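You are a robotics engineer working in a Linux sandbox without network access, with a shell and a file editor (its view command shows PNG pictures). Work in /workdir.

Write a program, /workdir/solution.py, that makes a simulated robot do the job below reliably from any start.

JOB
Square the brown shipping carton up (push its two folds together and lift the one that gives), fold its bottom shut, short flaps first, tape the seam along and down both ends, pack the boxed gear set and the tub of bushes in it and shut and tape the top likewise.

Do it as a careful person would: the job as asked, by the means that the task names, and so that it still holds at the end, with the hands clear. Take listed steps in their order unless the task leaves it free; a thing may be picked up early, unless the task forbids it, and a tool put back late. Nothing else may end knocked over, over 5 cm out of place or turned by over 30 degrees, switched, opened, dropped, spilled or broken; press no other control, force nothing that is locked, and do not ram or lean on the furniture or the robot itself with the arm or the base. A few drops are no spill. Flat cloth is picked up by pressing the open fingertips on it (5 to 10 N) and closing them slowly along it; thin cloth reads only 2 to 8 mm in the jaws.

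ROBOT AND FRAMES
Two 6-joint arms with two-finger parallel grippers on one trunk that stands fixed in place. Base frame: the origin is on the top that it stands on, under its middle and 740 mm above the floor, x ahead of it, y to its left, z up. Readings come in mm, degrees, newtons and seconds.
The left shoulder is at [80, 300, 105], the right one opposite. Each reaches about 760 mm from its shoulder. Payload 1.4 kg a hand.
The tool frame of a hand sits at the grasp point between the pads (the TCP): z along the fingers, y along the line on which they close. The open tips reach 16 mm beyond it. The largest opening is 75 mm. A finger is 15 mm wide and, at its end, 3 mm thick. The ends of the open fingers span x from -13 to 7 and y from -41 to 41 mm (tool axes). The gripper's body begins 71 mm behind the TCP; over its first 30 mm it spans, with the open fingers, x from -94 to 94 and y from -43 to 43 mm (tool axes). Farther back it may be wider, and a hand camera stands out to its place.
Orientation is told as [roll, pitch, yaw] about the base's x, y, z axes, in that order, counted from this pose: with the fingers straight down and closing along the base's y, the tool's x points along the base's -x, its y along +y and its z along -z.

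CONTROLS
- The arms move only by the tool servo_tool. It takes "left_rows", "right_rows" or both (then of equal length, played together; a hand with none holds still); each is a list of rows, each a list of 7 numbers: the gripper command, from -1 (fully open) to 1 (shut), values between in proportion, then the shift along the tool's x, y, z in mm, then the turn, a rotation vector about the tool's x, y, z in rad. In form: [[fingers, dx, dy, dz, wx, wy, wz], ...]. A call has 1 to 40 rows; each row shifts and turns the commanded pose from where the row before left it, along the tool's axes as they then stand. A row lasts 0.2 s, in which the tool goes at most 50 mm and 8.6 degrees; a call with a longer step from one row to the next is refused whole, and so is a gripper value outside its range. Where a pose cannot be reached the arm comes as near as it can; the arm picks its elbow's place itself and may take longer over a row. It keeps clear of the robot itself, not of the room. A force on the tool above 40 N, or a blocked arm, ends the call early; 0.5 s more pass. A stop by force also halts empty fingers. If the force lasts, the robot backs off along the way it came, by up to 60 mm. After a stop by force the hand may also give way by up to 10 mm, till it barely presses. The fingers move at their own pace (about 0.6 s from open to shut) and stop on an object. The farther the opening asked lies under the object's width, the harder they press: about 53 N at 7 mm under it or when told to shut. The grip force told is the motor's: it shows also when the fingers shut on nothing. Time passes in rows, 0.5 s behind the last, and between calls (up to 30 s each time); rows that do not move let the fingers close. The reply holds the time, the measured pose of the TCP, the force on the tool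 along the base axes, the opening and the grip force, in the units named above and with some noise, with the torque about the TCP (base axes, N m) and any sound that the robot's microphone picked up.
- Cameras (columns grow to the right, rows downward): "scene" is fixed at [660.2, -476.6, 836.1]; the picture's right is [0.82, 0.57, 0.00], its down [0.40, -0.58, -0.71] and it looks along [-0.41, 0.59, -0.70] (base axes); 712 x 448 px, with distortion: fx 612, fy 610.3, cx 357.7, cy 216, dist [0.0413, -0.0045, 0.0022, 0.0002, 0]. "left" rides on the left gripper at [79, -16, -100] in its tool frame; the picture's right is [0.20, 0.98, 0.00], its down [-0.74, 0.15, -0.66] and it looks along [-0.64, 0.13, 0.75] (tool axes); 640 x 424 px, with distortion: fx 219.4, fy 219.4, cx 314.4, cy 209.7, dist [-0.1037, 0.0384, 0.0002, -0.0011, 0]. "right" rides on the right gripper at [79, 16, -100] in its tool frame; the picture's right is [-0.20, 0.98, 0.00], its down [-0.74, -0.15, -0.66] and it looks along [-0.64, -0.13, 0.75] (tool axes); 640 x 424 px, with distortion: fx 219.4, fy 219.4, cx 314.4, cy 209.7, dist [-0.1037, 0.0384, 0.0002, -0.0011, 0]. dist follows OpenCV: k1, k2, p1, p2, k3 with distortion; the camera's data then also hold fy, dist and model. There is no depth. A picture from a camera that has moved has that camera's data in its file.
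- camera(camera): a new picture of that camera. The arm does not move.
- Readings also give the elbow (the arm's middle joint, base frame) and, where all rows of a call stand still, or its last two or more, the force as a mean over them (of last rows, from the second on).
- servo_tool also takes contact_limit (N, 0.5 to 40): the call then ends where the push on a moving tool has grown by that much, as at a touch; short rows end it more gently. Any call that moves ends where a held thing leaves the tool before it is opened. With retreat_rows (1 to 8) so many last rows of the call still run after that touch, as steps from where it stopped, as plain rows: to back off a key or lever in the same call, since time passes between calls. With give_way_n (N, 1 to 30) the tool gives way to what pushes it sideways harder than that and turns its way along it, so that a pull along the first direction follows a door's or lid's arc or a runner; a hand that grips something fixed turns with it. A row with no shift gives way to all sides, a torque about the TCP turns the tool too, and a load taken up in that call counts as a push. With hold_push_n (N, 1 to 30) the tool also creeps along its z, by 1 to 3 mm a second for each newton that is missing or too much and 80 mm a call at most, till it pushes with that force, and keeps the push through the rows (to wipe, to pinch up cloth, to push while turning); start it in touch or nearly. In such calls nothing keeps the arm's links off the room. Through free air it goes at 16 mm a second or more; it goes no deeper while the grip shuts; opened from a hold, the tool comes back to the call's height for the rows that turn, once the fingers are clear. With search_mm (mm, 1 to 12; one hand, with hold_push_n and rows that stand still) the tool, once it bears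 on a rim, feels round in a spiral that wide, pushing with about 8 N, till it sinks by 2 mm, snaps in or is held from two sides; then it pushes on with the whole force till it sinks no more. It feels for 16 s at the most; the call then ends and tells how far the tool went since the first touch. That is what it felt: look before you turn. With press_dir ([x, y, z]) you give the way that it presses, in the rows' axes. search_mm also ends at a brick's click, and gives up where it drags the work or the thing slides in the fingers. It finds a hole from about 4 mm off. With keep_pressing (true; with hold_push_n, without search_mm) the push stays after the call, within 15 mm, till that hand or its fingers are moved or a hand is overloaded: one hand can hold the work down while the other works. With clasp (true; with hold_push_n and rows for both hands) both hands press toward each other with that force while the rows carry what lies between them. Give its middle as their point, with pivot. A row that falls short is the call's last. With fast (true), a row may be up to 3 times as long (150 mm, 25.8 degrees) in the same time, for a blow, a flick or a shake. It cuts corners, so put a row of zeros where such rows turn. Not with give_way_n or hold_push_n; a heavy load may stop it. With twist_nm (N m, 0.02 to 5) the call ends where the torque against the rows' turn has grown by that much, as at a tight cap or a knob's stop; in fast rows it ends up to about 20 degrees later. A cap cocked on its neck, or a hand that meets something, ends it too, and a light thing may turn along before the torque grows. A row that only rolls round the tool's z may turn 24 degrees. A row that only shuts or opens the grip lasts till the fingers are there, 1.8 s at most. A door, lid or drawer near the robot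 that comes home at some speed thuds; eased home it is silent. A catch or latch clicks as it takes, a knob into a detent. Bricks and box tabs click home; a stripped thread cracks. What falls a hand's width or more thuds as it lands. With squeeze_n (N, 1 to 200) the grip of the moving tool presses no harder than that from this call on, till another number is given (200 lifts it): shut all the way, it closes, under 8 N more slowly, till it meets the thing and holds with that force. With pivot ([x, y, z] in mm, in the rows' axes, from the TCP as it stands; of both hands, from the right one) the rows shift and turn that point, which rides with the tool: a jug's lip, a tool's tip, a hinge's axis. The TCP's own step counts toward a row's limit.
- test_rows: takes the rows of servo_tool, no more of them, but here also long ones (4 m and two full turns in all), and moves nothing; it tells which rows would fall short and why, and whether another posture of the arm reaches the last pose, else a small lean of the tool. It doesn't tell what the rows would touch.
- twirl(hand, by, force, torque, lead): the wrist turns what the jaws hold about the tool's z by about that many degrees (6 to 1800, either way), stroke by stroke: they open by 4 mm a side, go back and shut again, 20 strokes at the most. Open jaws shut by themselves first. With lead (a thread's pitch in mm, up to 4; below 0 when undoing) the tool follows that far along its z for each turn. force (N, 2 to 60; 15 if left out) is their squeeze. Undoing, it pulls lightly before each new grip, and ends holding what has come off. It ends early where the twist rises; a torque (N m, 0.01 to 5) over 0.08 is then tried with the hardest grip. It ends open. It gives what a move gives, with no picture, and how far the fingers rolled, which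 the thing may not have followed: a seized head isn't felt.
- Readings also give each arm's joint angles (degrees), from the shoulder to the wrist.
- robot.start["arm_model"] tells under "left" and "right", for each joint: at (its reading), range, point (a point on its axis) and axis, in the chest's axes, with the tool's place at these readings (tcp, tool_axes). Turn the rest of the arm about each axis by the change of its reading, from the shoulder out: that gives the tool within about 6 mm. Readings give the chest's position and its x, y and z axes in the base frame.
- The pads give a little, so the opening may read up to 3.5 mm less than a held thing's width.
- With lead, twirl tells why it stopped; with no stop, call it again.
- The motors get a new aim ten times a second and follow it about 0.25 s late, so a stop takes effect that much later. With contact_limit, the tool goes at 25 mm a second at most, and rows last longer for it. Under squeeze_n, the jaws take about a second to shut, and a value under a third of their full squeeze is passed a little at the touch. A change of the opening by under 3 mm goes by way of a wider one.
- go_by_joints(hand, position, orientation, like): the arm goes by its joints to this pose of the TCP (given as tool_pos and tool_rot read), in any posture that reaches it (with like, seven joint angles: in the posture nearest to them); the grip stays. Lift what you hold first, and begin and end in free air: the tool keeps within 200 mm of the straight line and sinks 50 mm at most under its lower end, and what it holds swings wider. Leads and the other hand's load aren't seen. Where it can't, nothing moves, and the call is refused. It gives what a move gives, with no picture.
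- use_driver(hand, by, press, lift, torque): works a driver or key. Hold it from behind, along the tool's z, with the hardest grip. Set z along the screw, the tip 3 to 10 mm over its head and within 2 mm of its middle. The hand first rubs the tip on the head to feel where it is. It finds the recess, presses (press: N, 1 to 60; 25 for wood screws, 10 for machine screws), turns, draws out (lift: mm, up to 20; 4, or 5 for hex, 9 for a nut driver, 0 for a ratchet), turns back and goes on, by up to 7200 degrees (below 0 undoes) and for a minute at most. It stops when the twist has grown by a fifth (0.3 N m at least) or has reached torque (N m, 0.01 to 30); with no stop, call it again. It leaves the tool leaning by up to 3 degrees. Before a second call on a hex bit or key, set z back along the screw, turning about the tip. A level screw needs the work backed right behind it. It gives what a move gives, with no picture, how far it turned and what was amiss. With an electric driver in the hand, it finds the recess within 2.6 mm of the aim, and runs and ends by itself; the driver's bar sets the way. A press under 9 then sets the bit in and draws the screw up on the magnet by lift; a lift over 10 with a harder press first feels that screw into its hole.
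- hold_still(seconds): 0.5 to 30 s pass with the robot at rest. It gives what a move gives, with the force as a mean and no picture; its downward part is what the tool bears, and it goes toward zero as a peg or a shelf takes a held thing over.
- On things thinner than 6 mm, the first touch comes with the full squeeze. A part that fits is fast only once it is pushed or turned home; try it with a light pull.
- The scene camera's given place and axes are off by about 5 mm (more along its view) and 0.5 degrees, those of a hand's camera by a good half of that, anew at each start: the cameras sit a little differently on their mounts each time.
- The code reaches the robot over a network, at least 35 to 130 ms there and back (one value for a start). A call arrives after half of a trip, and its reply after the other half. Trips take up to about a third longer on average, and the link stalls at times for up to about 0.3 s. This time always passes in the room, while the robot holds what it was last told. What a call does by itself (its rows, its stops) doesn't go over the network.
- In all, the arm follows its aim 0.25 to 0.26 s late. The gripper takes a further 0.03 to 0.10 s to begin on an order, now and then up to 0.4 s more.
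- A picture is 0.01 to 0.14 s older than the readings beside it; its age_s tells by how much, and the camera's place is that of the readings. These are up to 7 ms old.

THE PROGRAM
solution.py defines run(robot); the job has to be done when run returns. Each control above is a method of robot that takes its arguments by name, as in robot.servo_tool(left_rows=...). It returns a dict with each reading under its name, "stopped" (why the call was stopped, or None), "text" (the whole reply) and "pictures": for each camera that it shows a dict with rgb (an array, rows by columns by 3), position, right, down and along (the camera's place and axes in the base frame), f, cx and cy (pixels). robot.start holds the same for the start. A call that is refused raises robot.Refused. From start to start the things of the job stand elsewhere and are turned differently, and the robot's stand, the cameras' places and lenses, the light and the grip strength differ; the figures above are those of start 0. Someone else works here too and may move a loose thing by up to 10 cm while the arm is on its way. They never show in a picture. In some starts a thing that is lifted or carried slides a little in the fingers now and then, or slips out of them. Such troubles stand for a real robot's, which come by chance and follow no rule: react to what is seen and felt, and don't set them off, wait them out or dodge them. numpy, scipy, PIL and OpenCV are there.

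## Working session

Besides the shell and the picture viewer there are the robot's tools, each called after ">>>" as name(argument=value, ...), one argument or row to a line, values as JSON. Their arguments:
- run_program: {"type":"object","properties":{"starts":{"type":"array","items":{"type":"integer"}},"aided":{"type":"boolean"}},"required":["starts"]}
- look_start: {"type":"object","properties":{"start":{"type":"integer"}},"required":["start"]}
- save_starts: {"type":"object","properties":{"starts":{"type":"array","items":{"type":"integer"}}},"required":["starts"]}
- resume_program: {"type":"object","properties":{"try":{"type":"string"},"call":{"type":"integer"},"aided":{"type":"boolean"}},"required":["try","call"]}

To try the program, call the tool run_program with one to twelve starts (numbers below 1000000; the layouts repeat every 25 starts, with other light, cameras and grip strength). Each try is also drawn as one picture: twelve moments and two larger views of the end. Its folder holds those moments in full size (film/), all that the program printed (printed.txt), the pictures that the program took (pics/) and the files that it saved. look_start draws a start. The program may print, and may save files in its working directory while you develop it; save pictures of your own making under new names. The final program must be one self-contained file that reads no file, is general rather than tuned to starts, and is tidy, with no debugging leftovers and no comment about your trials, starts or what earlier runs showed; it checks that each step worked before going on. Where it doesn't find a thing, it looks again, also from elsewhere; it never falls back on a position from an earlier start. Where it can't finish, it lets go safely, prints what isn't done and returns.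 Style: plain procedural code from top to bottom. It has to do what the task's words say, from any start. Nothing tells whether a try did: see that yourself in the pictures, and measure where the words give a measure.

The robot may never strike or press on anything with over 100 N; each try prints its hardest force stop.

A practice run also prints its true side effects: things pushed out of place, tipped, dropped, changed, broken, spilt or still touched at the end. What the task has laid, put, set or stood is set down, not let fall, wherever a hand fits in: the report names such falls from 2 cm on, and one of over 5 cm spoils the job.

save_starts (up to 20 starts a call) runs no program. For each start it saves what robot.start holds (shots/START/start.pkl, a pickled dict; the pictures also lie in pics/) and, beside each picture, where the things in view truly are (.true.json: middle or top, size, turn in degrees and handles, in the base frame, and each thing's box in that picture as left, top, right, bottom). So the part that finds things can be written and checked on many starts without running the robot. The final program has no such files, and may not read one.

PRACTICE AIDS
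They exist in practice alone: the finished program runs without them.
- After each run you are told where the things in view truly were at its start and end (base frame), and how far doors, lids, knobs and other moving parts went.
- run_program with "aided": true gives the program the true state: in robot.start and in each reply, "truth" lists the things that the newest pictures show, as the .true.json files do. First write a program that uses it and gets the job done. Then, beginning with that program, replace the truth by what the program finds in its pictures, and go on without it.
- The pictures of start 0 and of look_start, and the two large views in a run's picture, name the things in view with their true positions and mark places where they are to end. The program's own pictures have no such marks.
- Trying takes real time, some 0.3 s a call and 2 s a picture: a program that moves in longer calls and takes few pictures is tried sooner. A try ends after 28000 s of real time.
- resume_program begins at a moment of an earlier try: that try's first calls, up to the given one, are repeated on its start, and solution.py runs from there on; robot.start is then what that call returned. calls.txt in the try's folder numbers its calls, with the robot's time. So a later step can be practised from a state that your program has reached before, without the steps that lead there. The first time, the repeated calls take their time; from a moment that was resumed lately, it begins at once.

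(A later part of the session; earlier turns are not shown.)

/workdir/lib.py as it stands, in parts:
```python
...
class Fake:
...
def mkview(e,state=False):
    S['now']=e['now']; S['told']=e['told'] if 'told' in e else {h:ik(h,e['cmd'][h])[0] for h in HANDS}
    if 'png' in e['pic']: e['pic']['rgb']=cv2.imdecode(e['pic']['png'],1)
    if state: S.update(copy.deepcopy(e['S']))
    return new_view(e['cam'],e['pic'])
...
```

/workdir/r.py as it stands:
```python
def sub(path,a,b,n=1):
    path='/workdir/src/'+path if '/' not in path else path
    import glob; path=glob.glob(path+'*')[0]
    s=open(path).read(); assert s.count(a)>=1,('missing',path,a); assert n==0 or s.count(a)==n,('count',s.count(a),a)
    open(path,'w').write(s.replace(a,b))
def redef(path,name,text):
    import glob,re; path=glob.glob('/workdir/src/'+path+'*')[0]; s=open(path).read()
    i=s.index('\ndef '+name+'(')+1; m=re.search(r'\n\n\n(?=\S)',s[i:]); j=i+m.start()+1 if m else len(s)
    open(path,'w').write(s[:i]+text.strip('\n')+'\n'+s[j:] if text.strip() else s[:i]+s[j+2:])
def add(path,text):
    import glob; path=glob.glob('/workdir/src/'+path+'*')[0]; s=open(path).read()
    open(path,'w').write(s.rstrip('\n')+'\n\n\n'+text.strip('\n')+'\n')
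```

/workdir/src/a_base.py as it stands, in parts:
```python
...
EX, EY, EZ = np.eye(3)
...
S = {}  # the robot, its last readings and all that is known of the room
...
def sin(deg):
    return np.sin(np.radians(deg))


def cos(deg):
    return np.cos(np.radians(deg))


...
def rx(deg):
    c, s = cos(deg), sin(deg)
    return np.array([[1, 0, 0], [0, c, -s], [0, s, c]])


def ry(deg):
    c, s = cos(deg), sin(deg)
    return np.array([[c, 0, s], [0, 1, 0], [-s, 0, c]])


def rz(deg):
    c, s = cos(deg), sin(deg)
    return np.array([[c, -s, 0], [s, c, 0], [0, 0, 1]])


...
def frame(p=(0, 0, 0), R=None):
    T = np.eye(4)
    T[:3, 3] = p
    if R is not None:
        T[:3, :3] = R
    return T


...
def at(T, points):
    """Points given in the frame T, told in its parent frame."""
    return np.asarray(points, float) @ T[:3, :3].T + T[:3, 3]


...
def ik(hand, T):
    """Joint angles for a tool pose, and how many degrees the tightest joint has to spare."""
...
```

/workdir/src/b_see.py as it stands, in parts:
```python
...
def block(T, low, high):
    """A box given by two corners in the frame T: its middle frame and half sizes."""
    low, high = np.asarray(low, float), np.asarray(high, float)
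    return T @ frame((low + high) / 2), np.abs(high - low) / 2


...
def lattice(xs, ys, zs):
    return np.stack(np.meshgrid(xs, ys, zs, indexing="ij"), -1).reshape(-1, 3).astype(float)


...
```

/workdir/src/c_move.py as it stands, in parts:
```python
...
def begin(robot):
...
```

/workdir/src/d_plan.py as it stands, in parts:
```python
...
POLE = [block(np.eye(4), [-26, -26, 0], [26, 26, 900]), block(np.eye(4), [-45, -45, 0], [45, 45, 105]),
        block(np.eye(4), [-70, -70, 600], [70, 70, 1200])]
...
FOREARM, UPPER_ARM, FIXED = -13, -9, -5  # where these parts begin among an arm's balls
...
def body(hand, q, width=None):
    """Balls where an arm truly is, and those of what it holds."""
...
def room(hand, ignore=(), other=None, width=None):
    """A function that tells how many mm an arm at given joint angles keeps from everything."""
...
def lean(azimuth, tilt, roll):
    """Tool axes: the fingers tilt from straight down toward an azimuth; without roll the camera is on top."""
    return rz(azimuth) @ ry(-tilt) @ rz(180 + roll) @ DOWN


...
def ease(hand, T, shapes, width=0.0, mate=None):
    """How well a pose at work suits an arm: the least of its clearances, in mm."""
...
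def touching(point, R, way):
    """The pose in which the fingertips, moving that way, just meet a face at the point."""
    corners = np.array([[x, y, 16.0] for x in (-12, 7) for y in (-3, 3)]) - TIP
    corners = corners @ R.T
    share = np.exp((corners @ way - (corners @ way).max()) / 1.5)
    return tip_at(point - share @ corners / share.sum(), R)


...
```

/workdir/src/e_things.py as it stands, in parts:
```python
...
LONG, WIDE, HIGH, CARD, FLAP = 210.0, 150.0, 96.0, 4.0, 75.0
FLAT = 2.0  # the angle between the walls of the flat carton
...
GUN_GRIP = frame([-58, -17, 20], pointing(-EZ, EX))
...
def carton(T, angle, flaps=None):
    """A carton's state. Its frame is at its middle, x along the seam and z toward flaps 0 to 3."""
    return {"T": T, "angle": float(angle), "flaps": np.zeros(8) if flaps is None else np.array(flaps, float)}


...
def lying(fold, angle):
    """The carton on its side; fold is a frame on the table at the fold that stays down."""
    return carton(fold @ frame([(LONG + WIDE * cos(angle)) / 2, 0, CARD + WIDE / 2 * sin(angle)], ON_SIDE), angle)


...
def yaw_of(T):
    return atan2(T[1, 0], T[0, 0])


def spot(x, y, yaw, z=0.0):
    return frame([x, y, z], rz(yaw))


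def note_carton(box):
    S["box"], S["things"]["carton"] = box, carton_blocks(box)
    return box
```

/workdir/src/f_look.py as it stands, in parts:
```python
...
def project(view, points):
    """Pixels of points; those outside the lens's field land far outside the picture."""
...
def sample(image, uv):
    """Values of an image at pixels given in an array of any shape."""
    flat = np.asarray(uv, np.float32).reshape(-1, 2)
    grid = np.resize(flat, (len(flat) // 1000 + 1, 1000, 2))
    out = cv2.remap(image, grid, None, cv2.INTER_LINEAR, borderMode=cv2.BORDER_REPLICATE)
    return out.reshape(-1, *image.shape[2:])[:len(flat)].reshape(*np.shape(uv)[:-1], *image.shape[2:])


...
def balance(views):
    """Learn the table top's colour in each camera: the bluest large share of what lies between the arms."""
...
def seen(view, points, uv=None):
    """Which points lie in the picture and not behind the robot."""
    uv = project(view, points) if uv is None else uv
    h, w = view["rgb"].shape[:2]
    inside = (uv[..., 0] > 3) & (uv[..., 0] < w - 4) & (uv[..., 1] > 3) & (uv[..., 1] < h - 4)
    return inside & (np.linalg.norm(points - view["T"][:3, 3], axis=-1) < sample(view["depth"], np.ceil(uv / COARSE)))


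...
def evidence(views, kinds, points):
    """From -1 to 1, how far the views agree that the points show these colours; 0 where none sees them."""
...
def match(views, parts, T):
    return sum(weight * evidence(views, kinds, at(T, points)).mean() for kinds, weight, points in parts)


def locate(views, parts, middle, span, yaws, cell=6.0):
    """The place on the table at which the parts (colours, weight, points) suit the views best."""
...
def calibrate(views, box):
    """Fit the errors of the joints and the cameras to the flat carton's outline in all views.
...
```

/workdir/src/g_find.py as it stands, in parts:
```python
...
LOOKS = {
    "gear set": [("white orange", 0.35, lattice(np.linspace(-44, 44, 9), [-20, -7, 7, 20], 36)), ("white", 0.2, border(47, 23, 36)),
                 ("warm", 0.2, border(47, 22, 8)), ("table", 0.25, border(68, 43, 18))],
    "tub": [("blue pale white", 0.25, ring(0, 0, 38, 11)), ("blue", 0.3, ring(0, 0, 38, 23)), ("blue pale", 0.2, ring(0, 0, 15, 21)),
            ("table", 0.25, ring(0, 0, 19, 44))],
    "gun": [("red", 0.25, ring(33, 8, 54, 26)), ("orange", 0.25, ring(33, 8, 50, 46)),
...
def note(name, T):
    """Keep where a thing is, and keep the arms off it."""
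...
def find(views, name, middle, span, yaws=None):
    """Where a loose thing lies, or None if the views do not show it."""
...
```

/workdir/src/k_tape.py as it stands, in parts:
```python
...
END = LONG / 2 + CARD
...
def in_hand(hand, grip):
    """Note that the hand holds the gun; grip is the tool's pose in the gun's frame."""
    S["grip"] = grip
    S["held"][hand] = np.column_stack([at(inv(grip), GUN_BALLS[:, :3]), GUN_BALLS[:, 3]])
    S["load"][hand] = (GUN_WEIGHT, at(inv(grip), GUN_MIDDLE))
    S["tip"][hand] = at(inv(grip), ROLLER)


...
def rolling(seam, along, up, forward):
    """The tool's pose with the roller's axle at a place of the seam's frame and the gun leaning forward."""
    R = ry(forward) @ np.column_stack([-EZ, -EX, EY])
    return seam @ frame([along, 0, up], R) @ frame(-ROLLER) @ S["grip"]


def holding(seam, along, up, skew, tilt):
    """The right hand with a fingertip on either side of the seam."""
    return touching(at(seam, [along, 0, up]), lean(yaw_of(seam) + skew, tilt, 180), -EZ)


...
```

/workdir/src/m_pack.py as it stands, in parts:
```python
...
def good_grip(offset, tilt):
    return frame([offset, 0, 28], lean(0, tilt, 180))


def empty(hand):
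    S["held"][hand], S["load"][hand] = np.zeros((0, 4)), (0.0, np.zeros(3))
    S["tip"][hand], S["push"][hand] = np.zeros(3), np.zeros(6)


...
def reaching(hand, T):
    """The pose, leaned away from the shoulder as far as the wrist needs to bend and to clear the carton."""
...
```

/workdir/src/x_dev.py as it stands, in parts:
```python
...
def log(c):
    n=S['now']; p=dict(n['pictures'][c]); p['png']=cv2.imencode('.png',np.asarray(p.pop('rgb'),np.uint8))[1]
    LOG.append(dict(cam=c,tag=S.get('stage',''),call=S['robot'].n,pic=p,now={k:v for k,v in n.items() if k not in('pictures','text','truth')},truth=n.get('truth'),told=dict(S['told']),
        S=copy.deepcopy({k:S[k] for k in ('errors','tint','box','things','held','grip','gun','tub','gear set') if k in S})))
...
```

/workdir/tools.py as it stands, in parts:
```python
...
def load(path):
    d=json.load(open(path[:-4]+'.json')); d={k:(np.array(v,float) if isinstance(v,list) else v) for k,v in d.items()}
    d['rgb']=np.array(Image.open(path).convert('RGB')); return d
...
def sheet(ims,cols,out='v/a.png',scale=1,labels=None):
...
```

```bash
cd /workdir && python3 - <<'E'
from r import *
add('g_','''
def flat_at(middle):
    return lying(middle @ frame([-(LONG + WIDE) / 2, 0, 0]), FLAT)


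def on_table(T):
    return spot(T[0, 3], T[1, 3], yaw_of(T))


def slot_darkness(views, middle):
    """How dark the flat carton is where the slots between the flaps of its upper layer would be."""
    ys = np.r_[-118:-55:9, 64:120:9]
    points = at(middle, lattice(np.arange(-16, 17, 2) - (LONG - WIDE) / 2, ys, 10)).reshape(-1, len(ys), 3)
    depths = []
    for view in views:
        light = sample(view["light"], project(view, points))[:, seen(view, points).all(0)]
        depths += list(np.median(light, axis=0) - light[4:-4].min(0)) if light.size else []
    return np.median(depths) if depths else 0.0


def map_table(views):
    """The outline of the blue table top, and boxes round whatever else stands on it."""
    xs, ys = np.arange(-300, 700, 8.0), np.arange(-900, 900, 8.0)
    blue = evidence(views, "table", lattice(xs, ys, 0)).reshape(len(xs), len(ys)) > 0.2
    cells = np.argwhere(cv2.morphologyEx(blue.astype(np.uint8), cv2.MORPH_OPEN, np.ones((7, 7))))
    S["table"] = cv2.convexHull(np.column_stack([xs[cells[:, 0]], ys[cells[:, 1]]]).astype(np.float32))
    return blue
''')
E
cat > t11.py <<'E'
from lib import *
import sys
ims=[]
for d in sorted(glob.glob('runs/'+sys.argv[1]+'*')):
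    begin(Fake(9)); print(d)
    L=pickle.load(open(d+'/log.pkl','rb'))[:26]
    V=[mkview(e) for e in L]; balance(V)
    m=locate(V[:4],LOOKS['flat'],(200,0),(200,350),np.arange(0,180,3),8.); print(m[:2,3],yaw_of(m),match(V[:4],LOOKS['flat'],m))
    f,sh=calibrate(V,flat_at(m)); m=on_table(f['T'])
    D=[slot_darkness(V,m@spot(0,0,a)) for a in (0,180)]; print(D)
    if D[1]>D[0]: f,sh=calibrate(V,flat_at(m@spot(0,0,180)))
    print(f['T'][:2,3],yaw_of(f['T']),S['errors']['scene'])
    TT={t['name']:t for e in L for t in e['truth']}
    for n,tn in (('gear set','boxed gear set'),('tub','tub of bushes'),('gun','red tape gun')):
        find(V,n,(200,0),(260,650)); print('    ',TT[tn]['centre'],TT[tn]['yaw'])
    m=locate(V,LOOKS['leaflet'],(180,0),(480,400),np.arange(0,360,3),8.); print('leaf',m[:2,3],yaw_of(m),match(V,LOOKS['leaflet'],m),TT.get('carton leaflet',{}).get('centre'))
    b=map_table(V); im=np.dstack([b*200]*3).astype(np.uint8)
    cv2.polylines(im,[((S['table'][:,0]-[-300,-900])/8)[:,::-1].astype(np.int32)],True,(255,0,0)); ims.append(im[::-1,::-1]); print(cv2.minAreaRect(S['table']))
sheet(ims,4,scale=1.6)
E
python3 t11.py 060
```

```text
runs/060_start0
[168. 120.] 87.0 0.7063061510496744
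cal 0.14 {'scene': array([100, 100]), 'left': array([100, 100,  98, 100,  98,  97, 100,  94, 100, 100, 100, 100]), 'right': array([100, 100, 100,  92, 100, 100,  98,  98, 100, 100, 100, 100])}
[np.float32(0.6352849), np.float32(0.008061409)]
[161.6 132.6] 88.02901041316026 [ 0.6 -1.9  6.9  0.4 -0.3 -0.4]
find gear set [335. -67.] 81 [ 2.9  0.3 -2.6] 0.79 0.85
     [335.0, -72.0, 18.0] 81.0
find tub [ 188.4 -130.5] 0 [-1.6 -0.5 -0. ] 0.74 0.61
     [186.0, -133.0, 19.0] 52.0
find gun [113.9 498. ] -157 [-0.2 -3.2 -0.9] 0.79 0.9
     [125.0, 496.0, 29.0] -158.0
leaf [-172.  264.] 87.0 0.5490415109114799 [-168.0, 264.0, 133.0]
((55.999969482421875, 211.99990844726562), (679.9998779296875, 1183.999755859375), 0.0)
runs/060_start17
[160. 248.] 90.0 0.5604040598772979
cal 0.17 {'scene': array([100, 100]), 'left': array([100,  91,  87,  92,  97,  98,  98,  97,  97,  97,  97, 100]), 'right': array([100,  99,  92,  93,  91,  98,  97,  98,  99,  90, 100, 100])}
[np.float32(0.64145374), np.float32(0.008514404)]
[171.8 243.5] 88.73922086070898 [  0.4  -0.5 -19.6   0.4  -0.5  -0.1]
find gear set [181.2 -50.4] 113 [-0.9 -0.9 -0.9] 0.84 0.95
     [181.0, -52.0, 18.0] -67.0
find tub [  63.  -144.7] 0 [-2.  -4.7 -0. ] 0.66 0.63
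     [62.0, -145.0, 19.0] 7.0
find gun [ 26.  520.4] -171 [-1.  -0.3  1.4] 0.75 0.75
     [33.0, 520.0, 29.0] -172.0
leaf [-196.  192.] 87.0 0.648173804342218 [-189.0, 191.0, 133.0]
((0.0, 216.0), (1192.0, 600.0), 90.0)
runs/060_start22
[ 120. -120.] 66.0 0.5450942829997445
cal 0.38 {'scene': array([70, 87]), 'left': array([100,  82,  78,  93,  84,  74,  73,  66,  93,  75,  82, 100]), 'right': array([100,  76,  91,  74,  95,  89,  85,  58,  80,  90,  91, 100])}
[np.float32(0.012489319), np.float32(0.673404)]
cal 0.17 {'scene': array([100, 100]), 'left': array([100, 100,  98,  88,  98,  95, 100, 100,  98,  98, 100, 100]), 'right': array([100,  81, 100, 100,  98,  91, 100,  92,  98,  97, 100, 100])}
[ 119.4 -100. ] -112.19513133712721 [  2.2   1.3 -11.7  -0.   -0.   -0.5]
find gear set [215.8 216.9] 154 [ 0.  -2.  -2.4] 0.66 0.93
     [222.0, 213.0, 18.0] 153.0
find tub [  3.3 124.5] 0 [-1.7  4.5  0. ] 0.59 0.49
     [8.0, 124.0, 19.0] 116.0
find gun [ 297.5 -374.9] 0 [ 2.5  0.1 -0.4] 0.8 0.82
     [290.0, -381.0, 29.0] -2.0
leaf [436.  72.] -87.0 0.7185917285846934 [441.0, 65.0, 133.0]
((290.29022216796875, -59.0601806640625), (679.1212158203125, 1192.416748046875), 1.2730300426483154)
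runs/060_start6
[ 120. -184.] 81.0 0.5405974338788959
cal 0.33 {'scene': array([89, 90]), 'left': array([100,  92,  73,  84,  77,  78,  71,  86,  81,  87,  88, 100]), 'right': array([100,  97,  88,  91,  75,  78,  45,  52,  84,  75,  88,  53])}
[np.float32(0.009958029), np.float32(0.73739576)]
cal 0.15 {'scene': array([100, 100]), 'left': array([100,  97,  98,  97,  97, 100,  96,  98,  81,  98,  98, 100]), 'right': array([100,  95, 100,  90,  70,  93,  91,  95,  92,  92, 100,  86])}
[ 132. -171.] -100.45733851309818 [ 0.1 -0.7 -2.7  0.3 -0.3 -0.3]
find gear set [180.  203.7] 44 [-0.8 -1.   1.7] 0.71 0.81
     [175.0, 201.0, 18.0] -137.0
find tub [151.3  95. ] 0 [1.3 0.  0. ] 0.76 0.72
     [144.0, 93.0, 19.0] 86.0
find gun [ 242.7 -464.4] 13 [2.8 0.  0.5] 0.8 0.75
     [224.0, -470.0, 29.0] 11.0
leaf [ 476. -104.] -99.00000000000001 0.7010588521319924 [464.0, -108.0, 133.0]
((296.0, -160.0), (1192.0, 696.0), 90.0)
```

View /workdir/v/a.png

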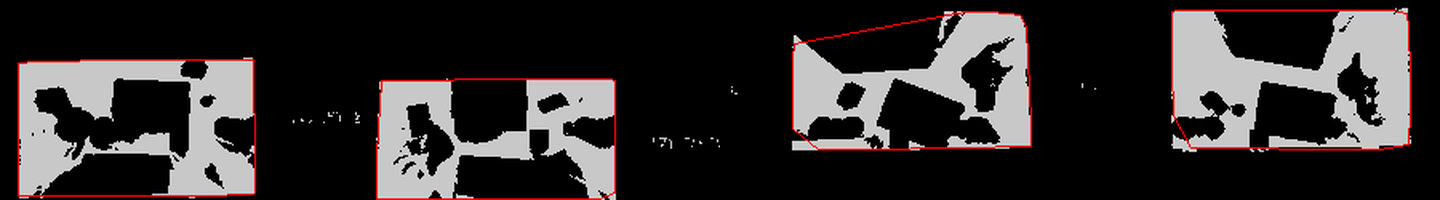

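```bash
cd /workdir && ls runs/045_start9; for r in 037 038 045 050 051; do echo "== $r"; f=$(ls runs/${r}_start9/*.py 2>/dev/null | head -1); [ -n "$f" ] && sed -n '/^def trial/,$p' $f | grep -v restore | cut -c1-170; grep -E "easiest|  T " runs/${r}_start9/out.txt | cut -c1-130 | awk 'NR<=9'; done; cat t8.py | cut -c1-200
```

```text
calls.txt
film
film.png
log.pkl
out.txt
pics
printed.txt
solution.py
state_gun.pkl
state_long.pkl
== 037
def trial(robot):
    carry((0,1),218,80,90-yaw_of(S['box']['T'])); tell(); true_find()
    quarter_turn((0,1),-1,238); snap('scene'); tell(); true_find()
    carry((0,1),225,0,90-yaw_of(S['box']['T'])); snap('scene'); tell(); true_find()
    mark('stood')
easiest left 27 [-90.  50. -60.]
easiest right 31 [90. 58. 80.]
   T  [226.  81.  98.] rpy [93. -9. 89.] a 63.4 [ 1. -0.  0.  0. -0. -0.  0.  0.]
   T  [226.  75.  75.] rpy [90.  0. 90.] a 71.9 [ 1. -0.  0.  0. -0. -0.  0.  0.]
easiest left 28 [-65.  58. -80.]
   T  [237.  78. 125.] rpy [ 0. -0. 86.] a 100.5 [ 1. -0.  0.  0. -0. -0.  2. -1.]
   T  [237.  76. 124.] rpy [ 0.  0. 86.] a 99.1 [ 1. -0.  0.  0. -0. -0.  2. -1.]
easiest left 35 [-75.  58. -80.]
easiest right 37 [90. 58. 80.]
== 038
def trial(robot):
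    fold_pair((0,1),138,52,(60,33),90); snap('scene'); tell(); true_find()
    mark('short')
    carry((0,1),225,0,45-yaw_of(S['box']['T'])); snap('scene'); tell(); true_find()
    carry((2,3),225,-70,0-yaw_of(S['box']['T'])); snap('scene'); tell(); true_find()
    mark('yawed')
    fold_pair((2,3),93,48,(65,55),45); snap('scene'); tell(); true_find()
    mark('long')
   T  [227.   4. 124.] rpy [  0.   0. 101.] a 87.4 [146. 148.  -2.  -1.  -0.  -0.   1.  -0.]
   T  [227.   4. 124.] rpy [  0.   0. 101.] a 87.4 [146. 148.  -2.  -1.  -0.  -0.   1.   0.]
   T  [227.   5. 124.] rpy [  0.  -0. 101.] a 87.4 [92. 94. -1. -1. -0. -0.  1.  0.]
easiest left 30 [-90.  58. -80.]
easiest right 30 [ 50.  58. 135.]
   T  [213.   9. 124.] rpy [-0. -0. 42.] a 92.4 [88. 90. -1. -1. -0. -0.  1.  0.]
   T  [214.   9. 124.] rpy [-0.  0. 42.] a 92.3 [88. 90. -1. -1. -0. -0.  1.  0.]
easiest left 27 [-65.  58. -80.]
easiest right 27 [90. 42. 35.]
== 045
def trial(robot):
    S['things']['poster']=[block(np.eye(4),[-260,-50,0],[-90,420,265])]
    G=frame([186,541,0],rz(-170)); note_gun(G)
    for i in range(3):
        T=S['box']['T']
        if np.hypot(T[0,3]-255,T[1,3]-90)<7 and abs(yaw_of(T)-40)<3: break
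        carry((0,1),255,90,40-yaw_of(T)); snap('scene'); tell(); true_find()
    fold_pair((2,3),92,48,leans((0,15,30,45,60,-15),(60,52,68),(60,90,30,180,135)),50); snap('scene'); tell(); true_find()
    mark('long')
    travel('left',HOME)
    hold_flaps(); show('right'); snap('scene'); true_find(); tell()
    take_gun('left',GUN_GRIP@frame(R=ry(-4)))
    mark('gun')
    tape_seam(); tell()
    travel('right',HOME)
    lay_gun('left',G); snap('scene'); say(truth()['red tape gun']); true_find()
    mark('taped')
easiest left 24 [-90.  50. -35.]
easiest right 24 [  90.   42. -135.]
   T  [246.  96. 124.] rpy [-0.  0. 44.] a 87.4 [89. 93. -1. -1. -0. -0.  1.  0.]
   T  [247.  97. 124.] rpy [-0. -0. 44.] a 87.4 [89. 92. -1. -1. -0. -0.  1.  0.]
easiest left 29 [ -75.   42. -135.]
easiest right 31 [  90.   58. -135.]
   T  [255.  89. 124.] rpy [ 0.  0. 39.] a 87.7 [88. 90. -1. -1. -0. -0.  1.  0.]
   T  [255.  89. 124.] rpy [ 0.  0. 39.] a 87.9 [88. 90. -1. -1. -0. -0.  1.  0.]
easiest left 26 [ 30  68 180]
== 050
def trial(robot):
    def look():
        snap('scene'); true_find(); tell()
    look()
    carry((0,1),240,80,90-yaw_of(seam_frame(S['box']))); look()
    quarter_turn((0,1),1,240); look()
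    quarter_turn((0,1),1,240); look()
    mark('flipped')
   T  [263.  78. 123.] rpy [ 0.  0. 35.] a 89.9 [90. 90. 90. 90. -0. -0.  1. -0.]
easiest left 25 [ -75.   42. -135.]
easiest right 29 [  90.   58. -135.]
   T  [255.  84. 123.] rpy [ 0. -0. 91.] a 89.9 [90. 90. 90. 90. -0. -0.  1. -0.]
   T  [255.  83. 123.] rpy [-0.  0. 91.] a 89.9 [90. 90. 90. 90. -0. -0.  1. -0.]
easiest left 35 [-65.  58. -80.]
   T  [238.  81.  83.] rpy [87. -0. 90.] a 89.9 [90. 90. 90. 90. -0. -0.  2. -0.]
   T  [240.  81.  79.] rpy [90.  0. 91.] a 89.9 [90. 90. 90. 90. -0. -0.  2. -0.]
easiest left 40 [-75.  58. -60.]
== 051
def trial(robot):
    note_good('gear set',spot(349,-310,88)); note_good('tub',spot(248,-336,0))
    travel('left',HOME,margin=14)
    for n in GOODS:
        pack('right',n); true_find()
    mark('packed')
easiest right 30 [ 0 14]
   T  [238.  80.  52.] rpy [180.   1.  90.] a 89.9 [ 90.  90.  90.  90.  -0. -10.   1.  -0.]
   T  [239.  70.  76.] rpy [180.  16.  90.] a 89.9 [90. 90. 90. 90. -0. -4.  1. -0.]
   T  [236.  84.  51.] rpy [-180.   -0.   90.] a 89.9 [90. 90. 90. 90. -0. -1.  1. -0.]
easiest right 31 [60 33]
   T  [237.  88.  51.] rpy [180.   0.  90.] a 89.9 [90. 90. 90. 90. -0. -5.  1. -0.]
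   T  [237.  89.  51.] rpy [180.  -0.  90.] a 89.9 [90. 90. 90. 90. -0. -2.  1. -0.]
exec(open('lib.py').read())
def gun_at(seam,u,z,leanf):
    R=ry(leanf)@np.column_stack([-EZ,-EX,EY])
    return seam@frame([u,0,z],R)@frame(-ROLLER)
e_=LONG/2+CARD+12
WAY=[gun_at(np.eye(4),*a) for a in [(-e_-10,-50,4),(-e_,5,4),(-e_+40,12,8),(0,12,25),(e_-6,12,48),(e_,-45,50),(e_+10,-45,32)]]
FORCE=[5.5*EX,5.5*EX,-6*EZ,-6*EZ,-6*EZ,-5.5*EX,-5*EX]
def heldballs(grip): 
    b=GUN_BALLS.copy(); b[:,:3]=at(inv(grip),b[:,:3]); return b
def grip_of(rev,pitch): return GUN_GRIP@frame(R=ry(pitch)@rz(180*rev))
FRONT=[block(frame([345,0,0],ry(27)),[0,-450,0],[10,280,297])]
BACK=[block(frame([-68,0,0],ry(-27)),[-10,-200,0],[0,450,297])]
def score(h,grip,x,y,yaw,gap,verbose=False):
    Q=[];sp=99; tp=at(inv(grip),ROLLER)
    for top in (104,175):
        F=spot(x,y,yaw,top)
        for G,f in zip(WAY,FORCE):
            q,s=ik(h,F@G@grip)
            if s<0 and not verbose: return -99
            Q.append((q,F[:3,:3]@f,s))
    for q,f,s in Q:
        q2=q+joint_torques(h,q,f,tp)/STIFFNESS+joint_torques(h,q,4.5*EZ,at(inv(grip),[15,-3,29]))/STIFFNESS
        s2=min((q2-Q_MIN).min(),(Q_MAX-q2).min())
        g=gap(q); o=own_gap(body(h,q2,22)[0])
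        if verbose: print('    ',q.round(),round(s),round(s2),round(g),round(o))
        sp=min(sp,2*s,3*s2,g,o)
    return sp
if __name__=='__main__':
  for kind,P in (('B',FRONT),('A',BACK)):
   S['things']['poster']=P
   for h in HANDS:
    if kind=='A' and h=='right': continue
    for rev,pitch in [(0,-12),(0,0),(0,12),(0,24),(0,36),(0,48),(1,0),(1,15),(1,30),(1,40)]:
      grip=grip_of(rev,pitch); S['held'][h]=heldballs(grip); gap=room(h,('arm',),width=22); out=[]
      for x in (170,200,225,250):
        for y in range(-180,181,30):
          for yaw in range(-180,180,10):
            if x+109*abs(cos(yaw))+79*abs(sin(yaw))>345: continue
            if ik(h,spot(x,y,yaw,104)@WAY[5]@grip)[1]<0: continue
            s=score(h,grip,x,y,yaw,gap)
            if s>4: out.append((round(s),x,y,yaw))
      out.sort(reverse=True)
      if out: print(kind,h,rev,pitch,len(out),out[:7])
```

```bash
cd /workdir && cat > t12.py <<'E'
from lib import *
for x in (210,235,260):
  for y in (-10,30,60,80,110):
    out=[]
    for a in (-31,-10,14,35,59):
        R=ry(a)@lean(90,57,180); z=123 if a in(-31,59) else 160
        e=np.minimum(*[ease('right',touching(np.array([x,y-109,zz]),R,EY),None,52) for zz in ((79,123) if a in(-31,59) else (140,160))]); out.append((int(e.min()),int(e.argmin())))
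    print(x,y,out)
E
python3 t12.py
```

```text
210 -10 [(11, 0), (52, 3), (29, 0), (-3, 0), (-23, 0)]
210 30 [(10, 0), (58, 0), (58, 0), (31, 0), (2, 0)]
210 60 [(13, 0), (59, 0), (65, 0), (42, 0), (22, 0)]
210 80 [(16, 0), (61, 0), (70, 0), (45, 0), (20, 0)]
210 110 [(23, 0), (65, 0), (77, 0), (49, 0), (21, 0)]
235 -10 [(14, 0), (66, 0), (28, 0), (-6, 0), (-29, 0)]
235 30 [(14, 0), (64, 0), (56, 0), (24, 0), (-7, 0)]
235 60 [(17, 0), (65, 0), (62, 0), (41, 0), (17, 0)]
235 80 [(21, 0), (67, 0), (66, 0), (43, 0), (21, 0)]
235 110 [(28, 0), (71, 0), (73, 0), (46, 0), (20, 0)]
260 -10 [(20, 0), (63, 0), (27, 0), (-10, 0), (-35, 0)]
260 30 [(20, 0), (71, 0), (55, 0), (17, 0), (-16, 0)]
260 60 [(23, 0), (72, 0), (60, 0), (40, 0), (4, 0)]
260 80 [(26, 0), (73, 0), (63, 0), (42, 0), (21, 0)]
260 110 [(33, 0), (78, 0), (69, 0), (44, 0), (20, 0)]
```

```bash
cd /workdir && cat > t12.py <<'E'
from lib import *
import lib; lib.say=lambda *a:0
def evalst(x,y,yaw):
    in_hand('left',GUN_GRIP@frame(R=ry(0))); S['things'].pop('carton',None)
    gap=room('left',('arm',),width=22); r=12; sp=[];g=[];hold=[]
    for top in (104,175):
        seam=spot(x,y,yaw,top)
        for a in [(-40,105,12),(-END-r-28,100,8),(-END-r-24,-50,7),(-END-r,-50,5),(-END+13,r,5),(0,r,25),(60,r,40),(END,r,48),(END+r+14,-12,52),(END+r,-50,52),(END+r,-50,30),(END+r+25,-30,45)]:
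            q,s=ik('left',rolling(seam,*a)); sp.append(s); g.append(gap(q))
        hold.append(max(min(ease('right',T,None,75).min() for T in [holding(seam,58,65,30,t+6),holding(seam,60,6,35,t),holding(seam,65,-2,s,t)]) for s in (48,42) for t in (35,42,50)))
        m=np.vstack(body('left',ik('left',rolling(seam,60,r,40))[0]))
        hold.append(max(min(ease('right',holding(seam,-55,u,s,t),None,75,m).min() for u in (25,0)) for s in (45,30,60) for t in (35,45,25)))
    empty('left'); note_carton(carton(frame([x,y,52],rz(yaw)@rx(180)),90,[90]*4+[0]*4)); pk=[]
    for h,end in (('right',0),('left',0),('left',180),('right',180)):
        floor=spot(x,y,yaw+end,8)
        pk.append(min(ease(h,reaching(h,floor@frame([a,0,z])@good_grip(0,38)),S['things']['carton'],54).min() for a,z in [(48,205),(52,153),(62,135),(62,85),(54,50),(54,0)]))
    print((x,y,yaw),'spare',int(min(sp)),np.argmin(sp),'gap',int(min(g)),np.argmin(g),'hold',np.int32(hold),'pack',np.int32(pk),'xmax',int(x+109*cos(yaw)+79*abs(sin(yaw))))
print('free')
for st in [(250,90,40),(235,80,35),(230,70,35),(215,60,30),(205,50,30),(200,30,25),(205,70,40),(215,90,45),(200,0,25),(190,50,30)]: evalst(*st)
note('leaflet',spot(441,65,-87)); print('22')
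for st in [(205,50,30),(205,70,40),(205,60,50),(205,90,45),(205,90,55),(200,120,55),(200,70,60),(190,50,40),(190,70,50),(200,30,50),(200,30,60),(200,0,50)]: evalst(*st)
note('leaflet',spot(464,-108,-100)); print('6'); evalst(250,90,40);evalst(235,80,35)
note('leaflet',spot(471,-228,-83)); print('23'); evalst(250,90,40)
note('leaflet',spot(507,-64,-86)); print('4'); evalst(250,90,40);evalst(235,80,35)
E
python3 t12.py
```

```text
free
(250, 90, 40) spare 19 8 gap 13 13 hold [113  56  98  56] pack [ 16   2   2 -98] xmax 384
(235, 80, 35) spare 18 8 gap 0 13 hold [113  56 101  56] pack [ 16   3   4 -89] xmax 369
(230, 70, 35) spare 20 8 gap -1 13 hold [113  56 101  56] pack [ 16   4   3 -89] xmax 364
(215, 60, 30) spare 19 8 gap -15 2 hold [113  44 101  56] pack [ 16   2   5 -79] xmax 348
(205, 50, 30) spare 21 8 gap -22 13 hold [108  44 100  53] pack [ 16   2   2 -79] xmax 338
(200, 30, 25) spare 22 8 gap -26 13 hold [105  44  98  44] pack [ 16   2   2 -72] xmax 332
(205, 70, 40) spare 20 8 gap -23 1 hold [113  56 101  56] pack [ 16   4   2 -92] xmax 339
(215, 90, 45) spare 18 8 gap -12 1 hold [113  56  99  56] pack [ 16   2   3 -99] xmax 347
(200, 0, 25) spare 27 8 gap -36 1 hold [104  45  96  45] pack [ 16   4   4 -77] xmax 332
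(190, 50, 30) spare 20 8 gap -26 2 hold [103  43  98  43] pack [ 16   2   2 -75] xmax 323
22
(205, 50, 30) spare 21 8 gap -22 13 hold [ 87  44 100  53] pack [ 16   2   2 -79] xmax 338
(205, 70, 40) spare 20 8 gap -23 1 hold [ 90  56 101  56] pack [ 16   4   2 -92] xmax 339
(205, 60, 50) spare 22 2 gap -30 1 hold [97 56 97 56] pack [  16  -18    4 -107] xmax 335
(205, 90, 45) spare 17 8 gap -18 1 hold [92 56 99 56] pack [ 16   1   2 -97] xmax 337
(205, 90, 55) spare 17 2 gap -24 13 hold [97 56 92 56] pack [  16  -26    5 -112] xmax 332
(200, 120, 55) spare 12 8 gap -15 1 hold [99 56 91 56] pack [  16  -24    4 -109] xmax 327
(200, 70, 60) spare 13 2 gap -43 14 hold [103  56  87  56] pack [  16  -43    4 -119] xmax 322
(190, 50, 40) spare 23 8 gap -38 1 hold [104  46 100  46] pack [ 16   0   2 -91] xmax 324
(190, 70, 50) spare 18 2 gap -41 14 hold [109  56  98  56] pack [  16  -24    6 -104] xmax 320
(200, 30, 50) spare 20 9 gap -49 14 hold [102  56  96  56] pack [  16  -24    6 -109] xmax 330
(200, 30, 60) spare 12 9 gap -56 15 hold [100  56  85  56] pack [  16  -47   10 -123] xmax 322
(200, 0, 50) spare 19 9 gap -56 3 hold [100  54  92  56] pack [  16  -27    3 -113] xmax 330
6
(250, 90, 40) spare 19 8 gap 13 13 hold [105  56  98  56] pack [ 16   2   2 -98] xmax 384
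(235, 80, 35) spare 18 8 gap 0 13 hold [113  56 101  56] pack [ 16   3   4 -89] xmax 369
23
(250, 90, 40) spare 19 8 gap 13 13 hold [113  56  98  56] pack [ 16   2   2 -98] xmax 384
4
(250, 90, 40) spare 19 8 gap 13 13 hold [99 56 98 56] pack [ 16   2   2 -98] xmax 384
(235, 80, 35) spare 18 8 gap 0 13 hold [111  56 101  56] pack [ 16   3   4 -89] xmax 369
```

```bash
cd /workdir && cat > t13.py <<'E'
exec(open('t12.py').read().split("print('free')")[0])
lib.POLE[:]=[block(np.eye(4),[-70,-70,600],[70,70,1200])]
def pg(q):
    b,hd=body('left',q,22); b=np.vstack([b[:FIXED],hd]); r=np.hypot(b[:,0],b[:,1])
    return (np.minimum(r-24,np.hypot(np.maximum(r-43,0),np.maximum(b[:,2]-75,0)))-b[:,3]).min()
in_hand('left',GUN_GRIP); gap=room('left',('arm',),width=22); r=12; out=[]
for xm in (332,350):
  out=[]
  for yaw in range(0,95,5):
    for y in range(-40,220,15):
        x=xm-109*cos(yaw)-79*sin(yaw); s=[]
        for top in (104,175):
            for a in [(-END-r-16,-50,5),(-END,r+11,5),(0,r,25),(END,r,48),(END+r+14,-12,52),(END+r,-50,52),(END+r,-50,30)]:
                q,sp=ik('left',rolling(spot(x,y,yaw,top),*a)); s.append(2*sp-8 if sp<0 else min(2*sp-8,gap(q),pg(q)))
        out.append((int(min(s)),int(np.argmin(s)),int(x),y,yaw))
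  out.sort(reverse=True); print(out[:10])
note('leaflet',spot(441,65,-87))
for st in [(200,140,50),(200,155,55),(200,125,45),(215,125,45)]: evalst(*st)
E
python3 t13.py
```

```text
[(12, 0, 214, 140, 65), (11, 4, 204, 140, 55), (9, 0, 220, 155, 70), (9, 0, 209, 140, 60), (8, 4, 214, 155, 65), (8, 0, 201, 140, 50), (7, 4, 209, 155, 60), (6, 4, 220, 170, 70), (6, 4, 204, 155, 55), (6, 0, 227, 170, 75)]
[(18, 0, 219, 125, 50), (17, 4, 238, 155, 70), (17, 4, 227, 140, 60), (17, 0, 232, 140, 65), (16, 4, 222, 140, 55), (15, 7, 245, 155, 75), (15, 4, 245, 170, 75), (15, 4, 232, 155, 65), (15, 0, 227, 125, 60), (14, 4, 219, 140, 50)]
(200, 140, 50) spare 8 8 gap 25 13 hold [97 56 94 56] pack [   9   -5    2 -100] xmax 330
(200, 155, 55) spare 6 8 gap 21 13 hold [98 56 86 56] pack [  16  -16    3 -106] xmax 327
(200, 125, 45) spare 11 8 gap 25 9 hold [95 56 98 56] pack [ 12   2   3 -94] xmax 332
(215, 125, 45) spare 12 8 gap 11 9 hold [82 56 97 56] pack [  4   3   3 -96] xmax 347
```

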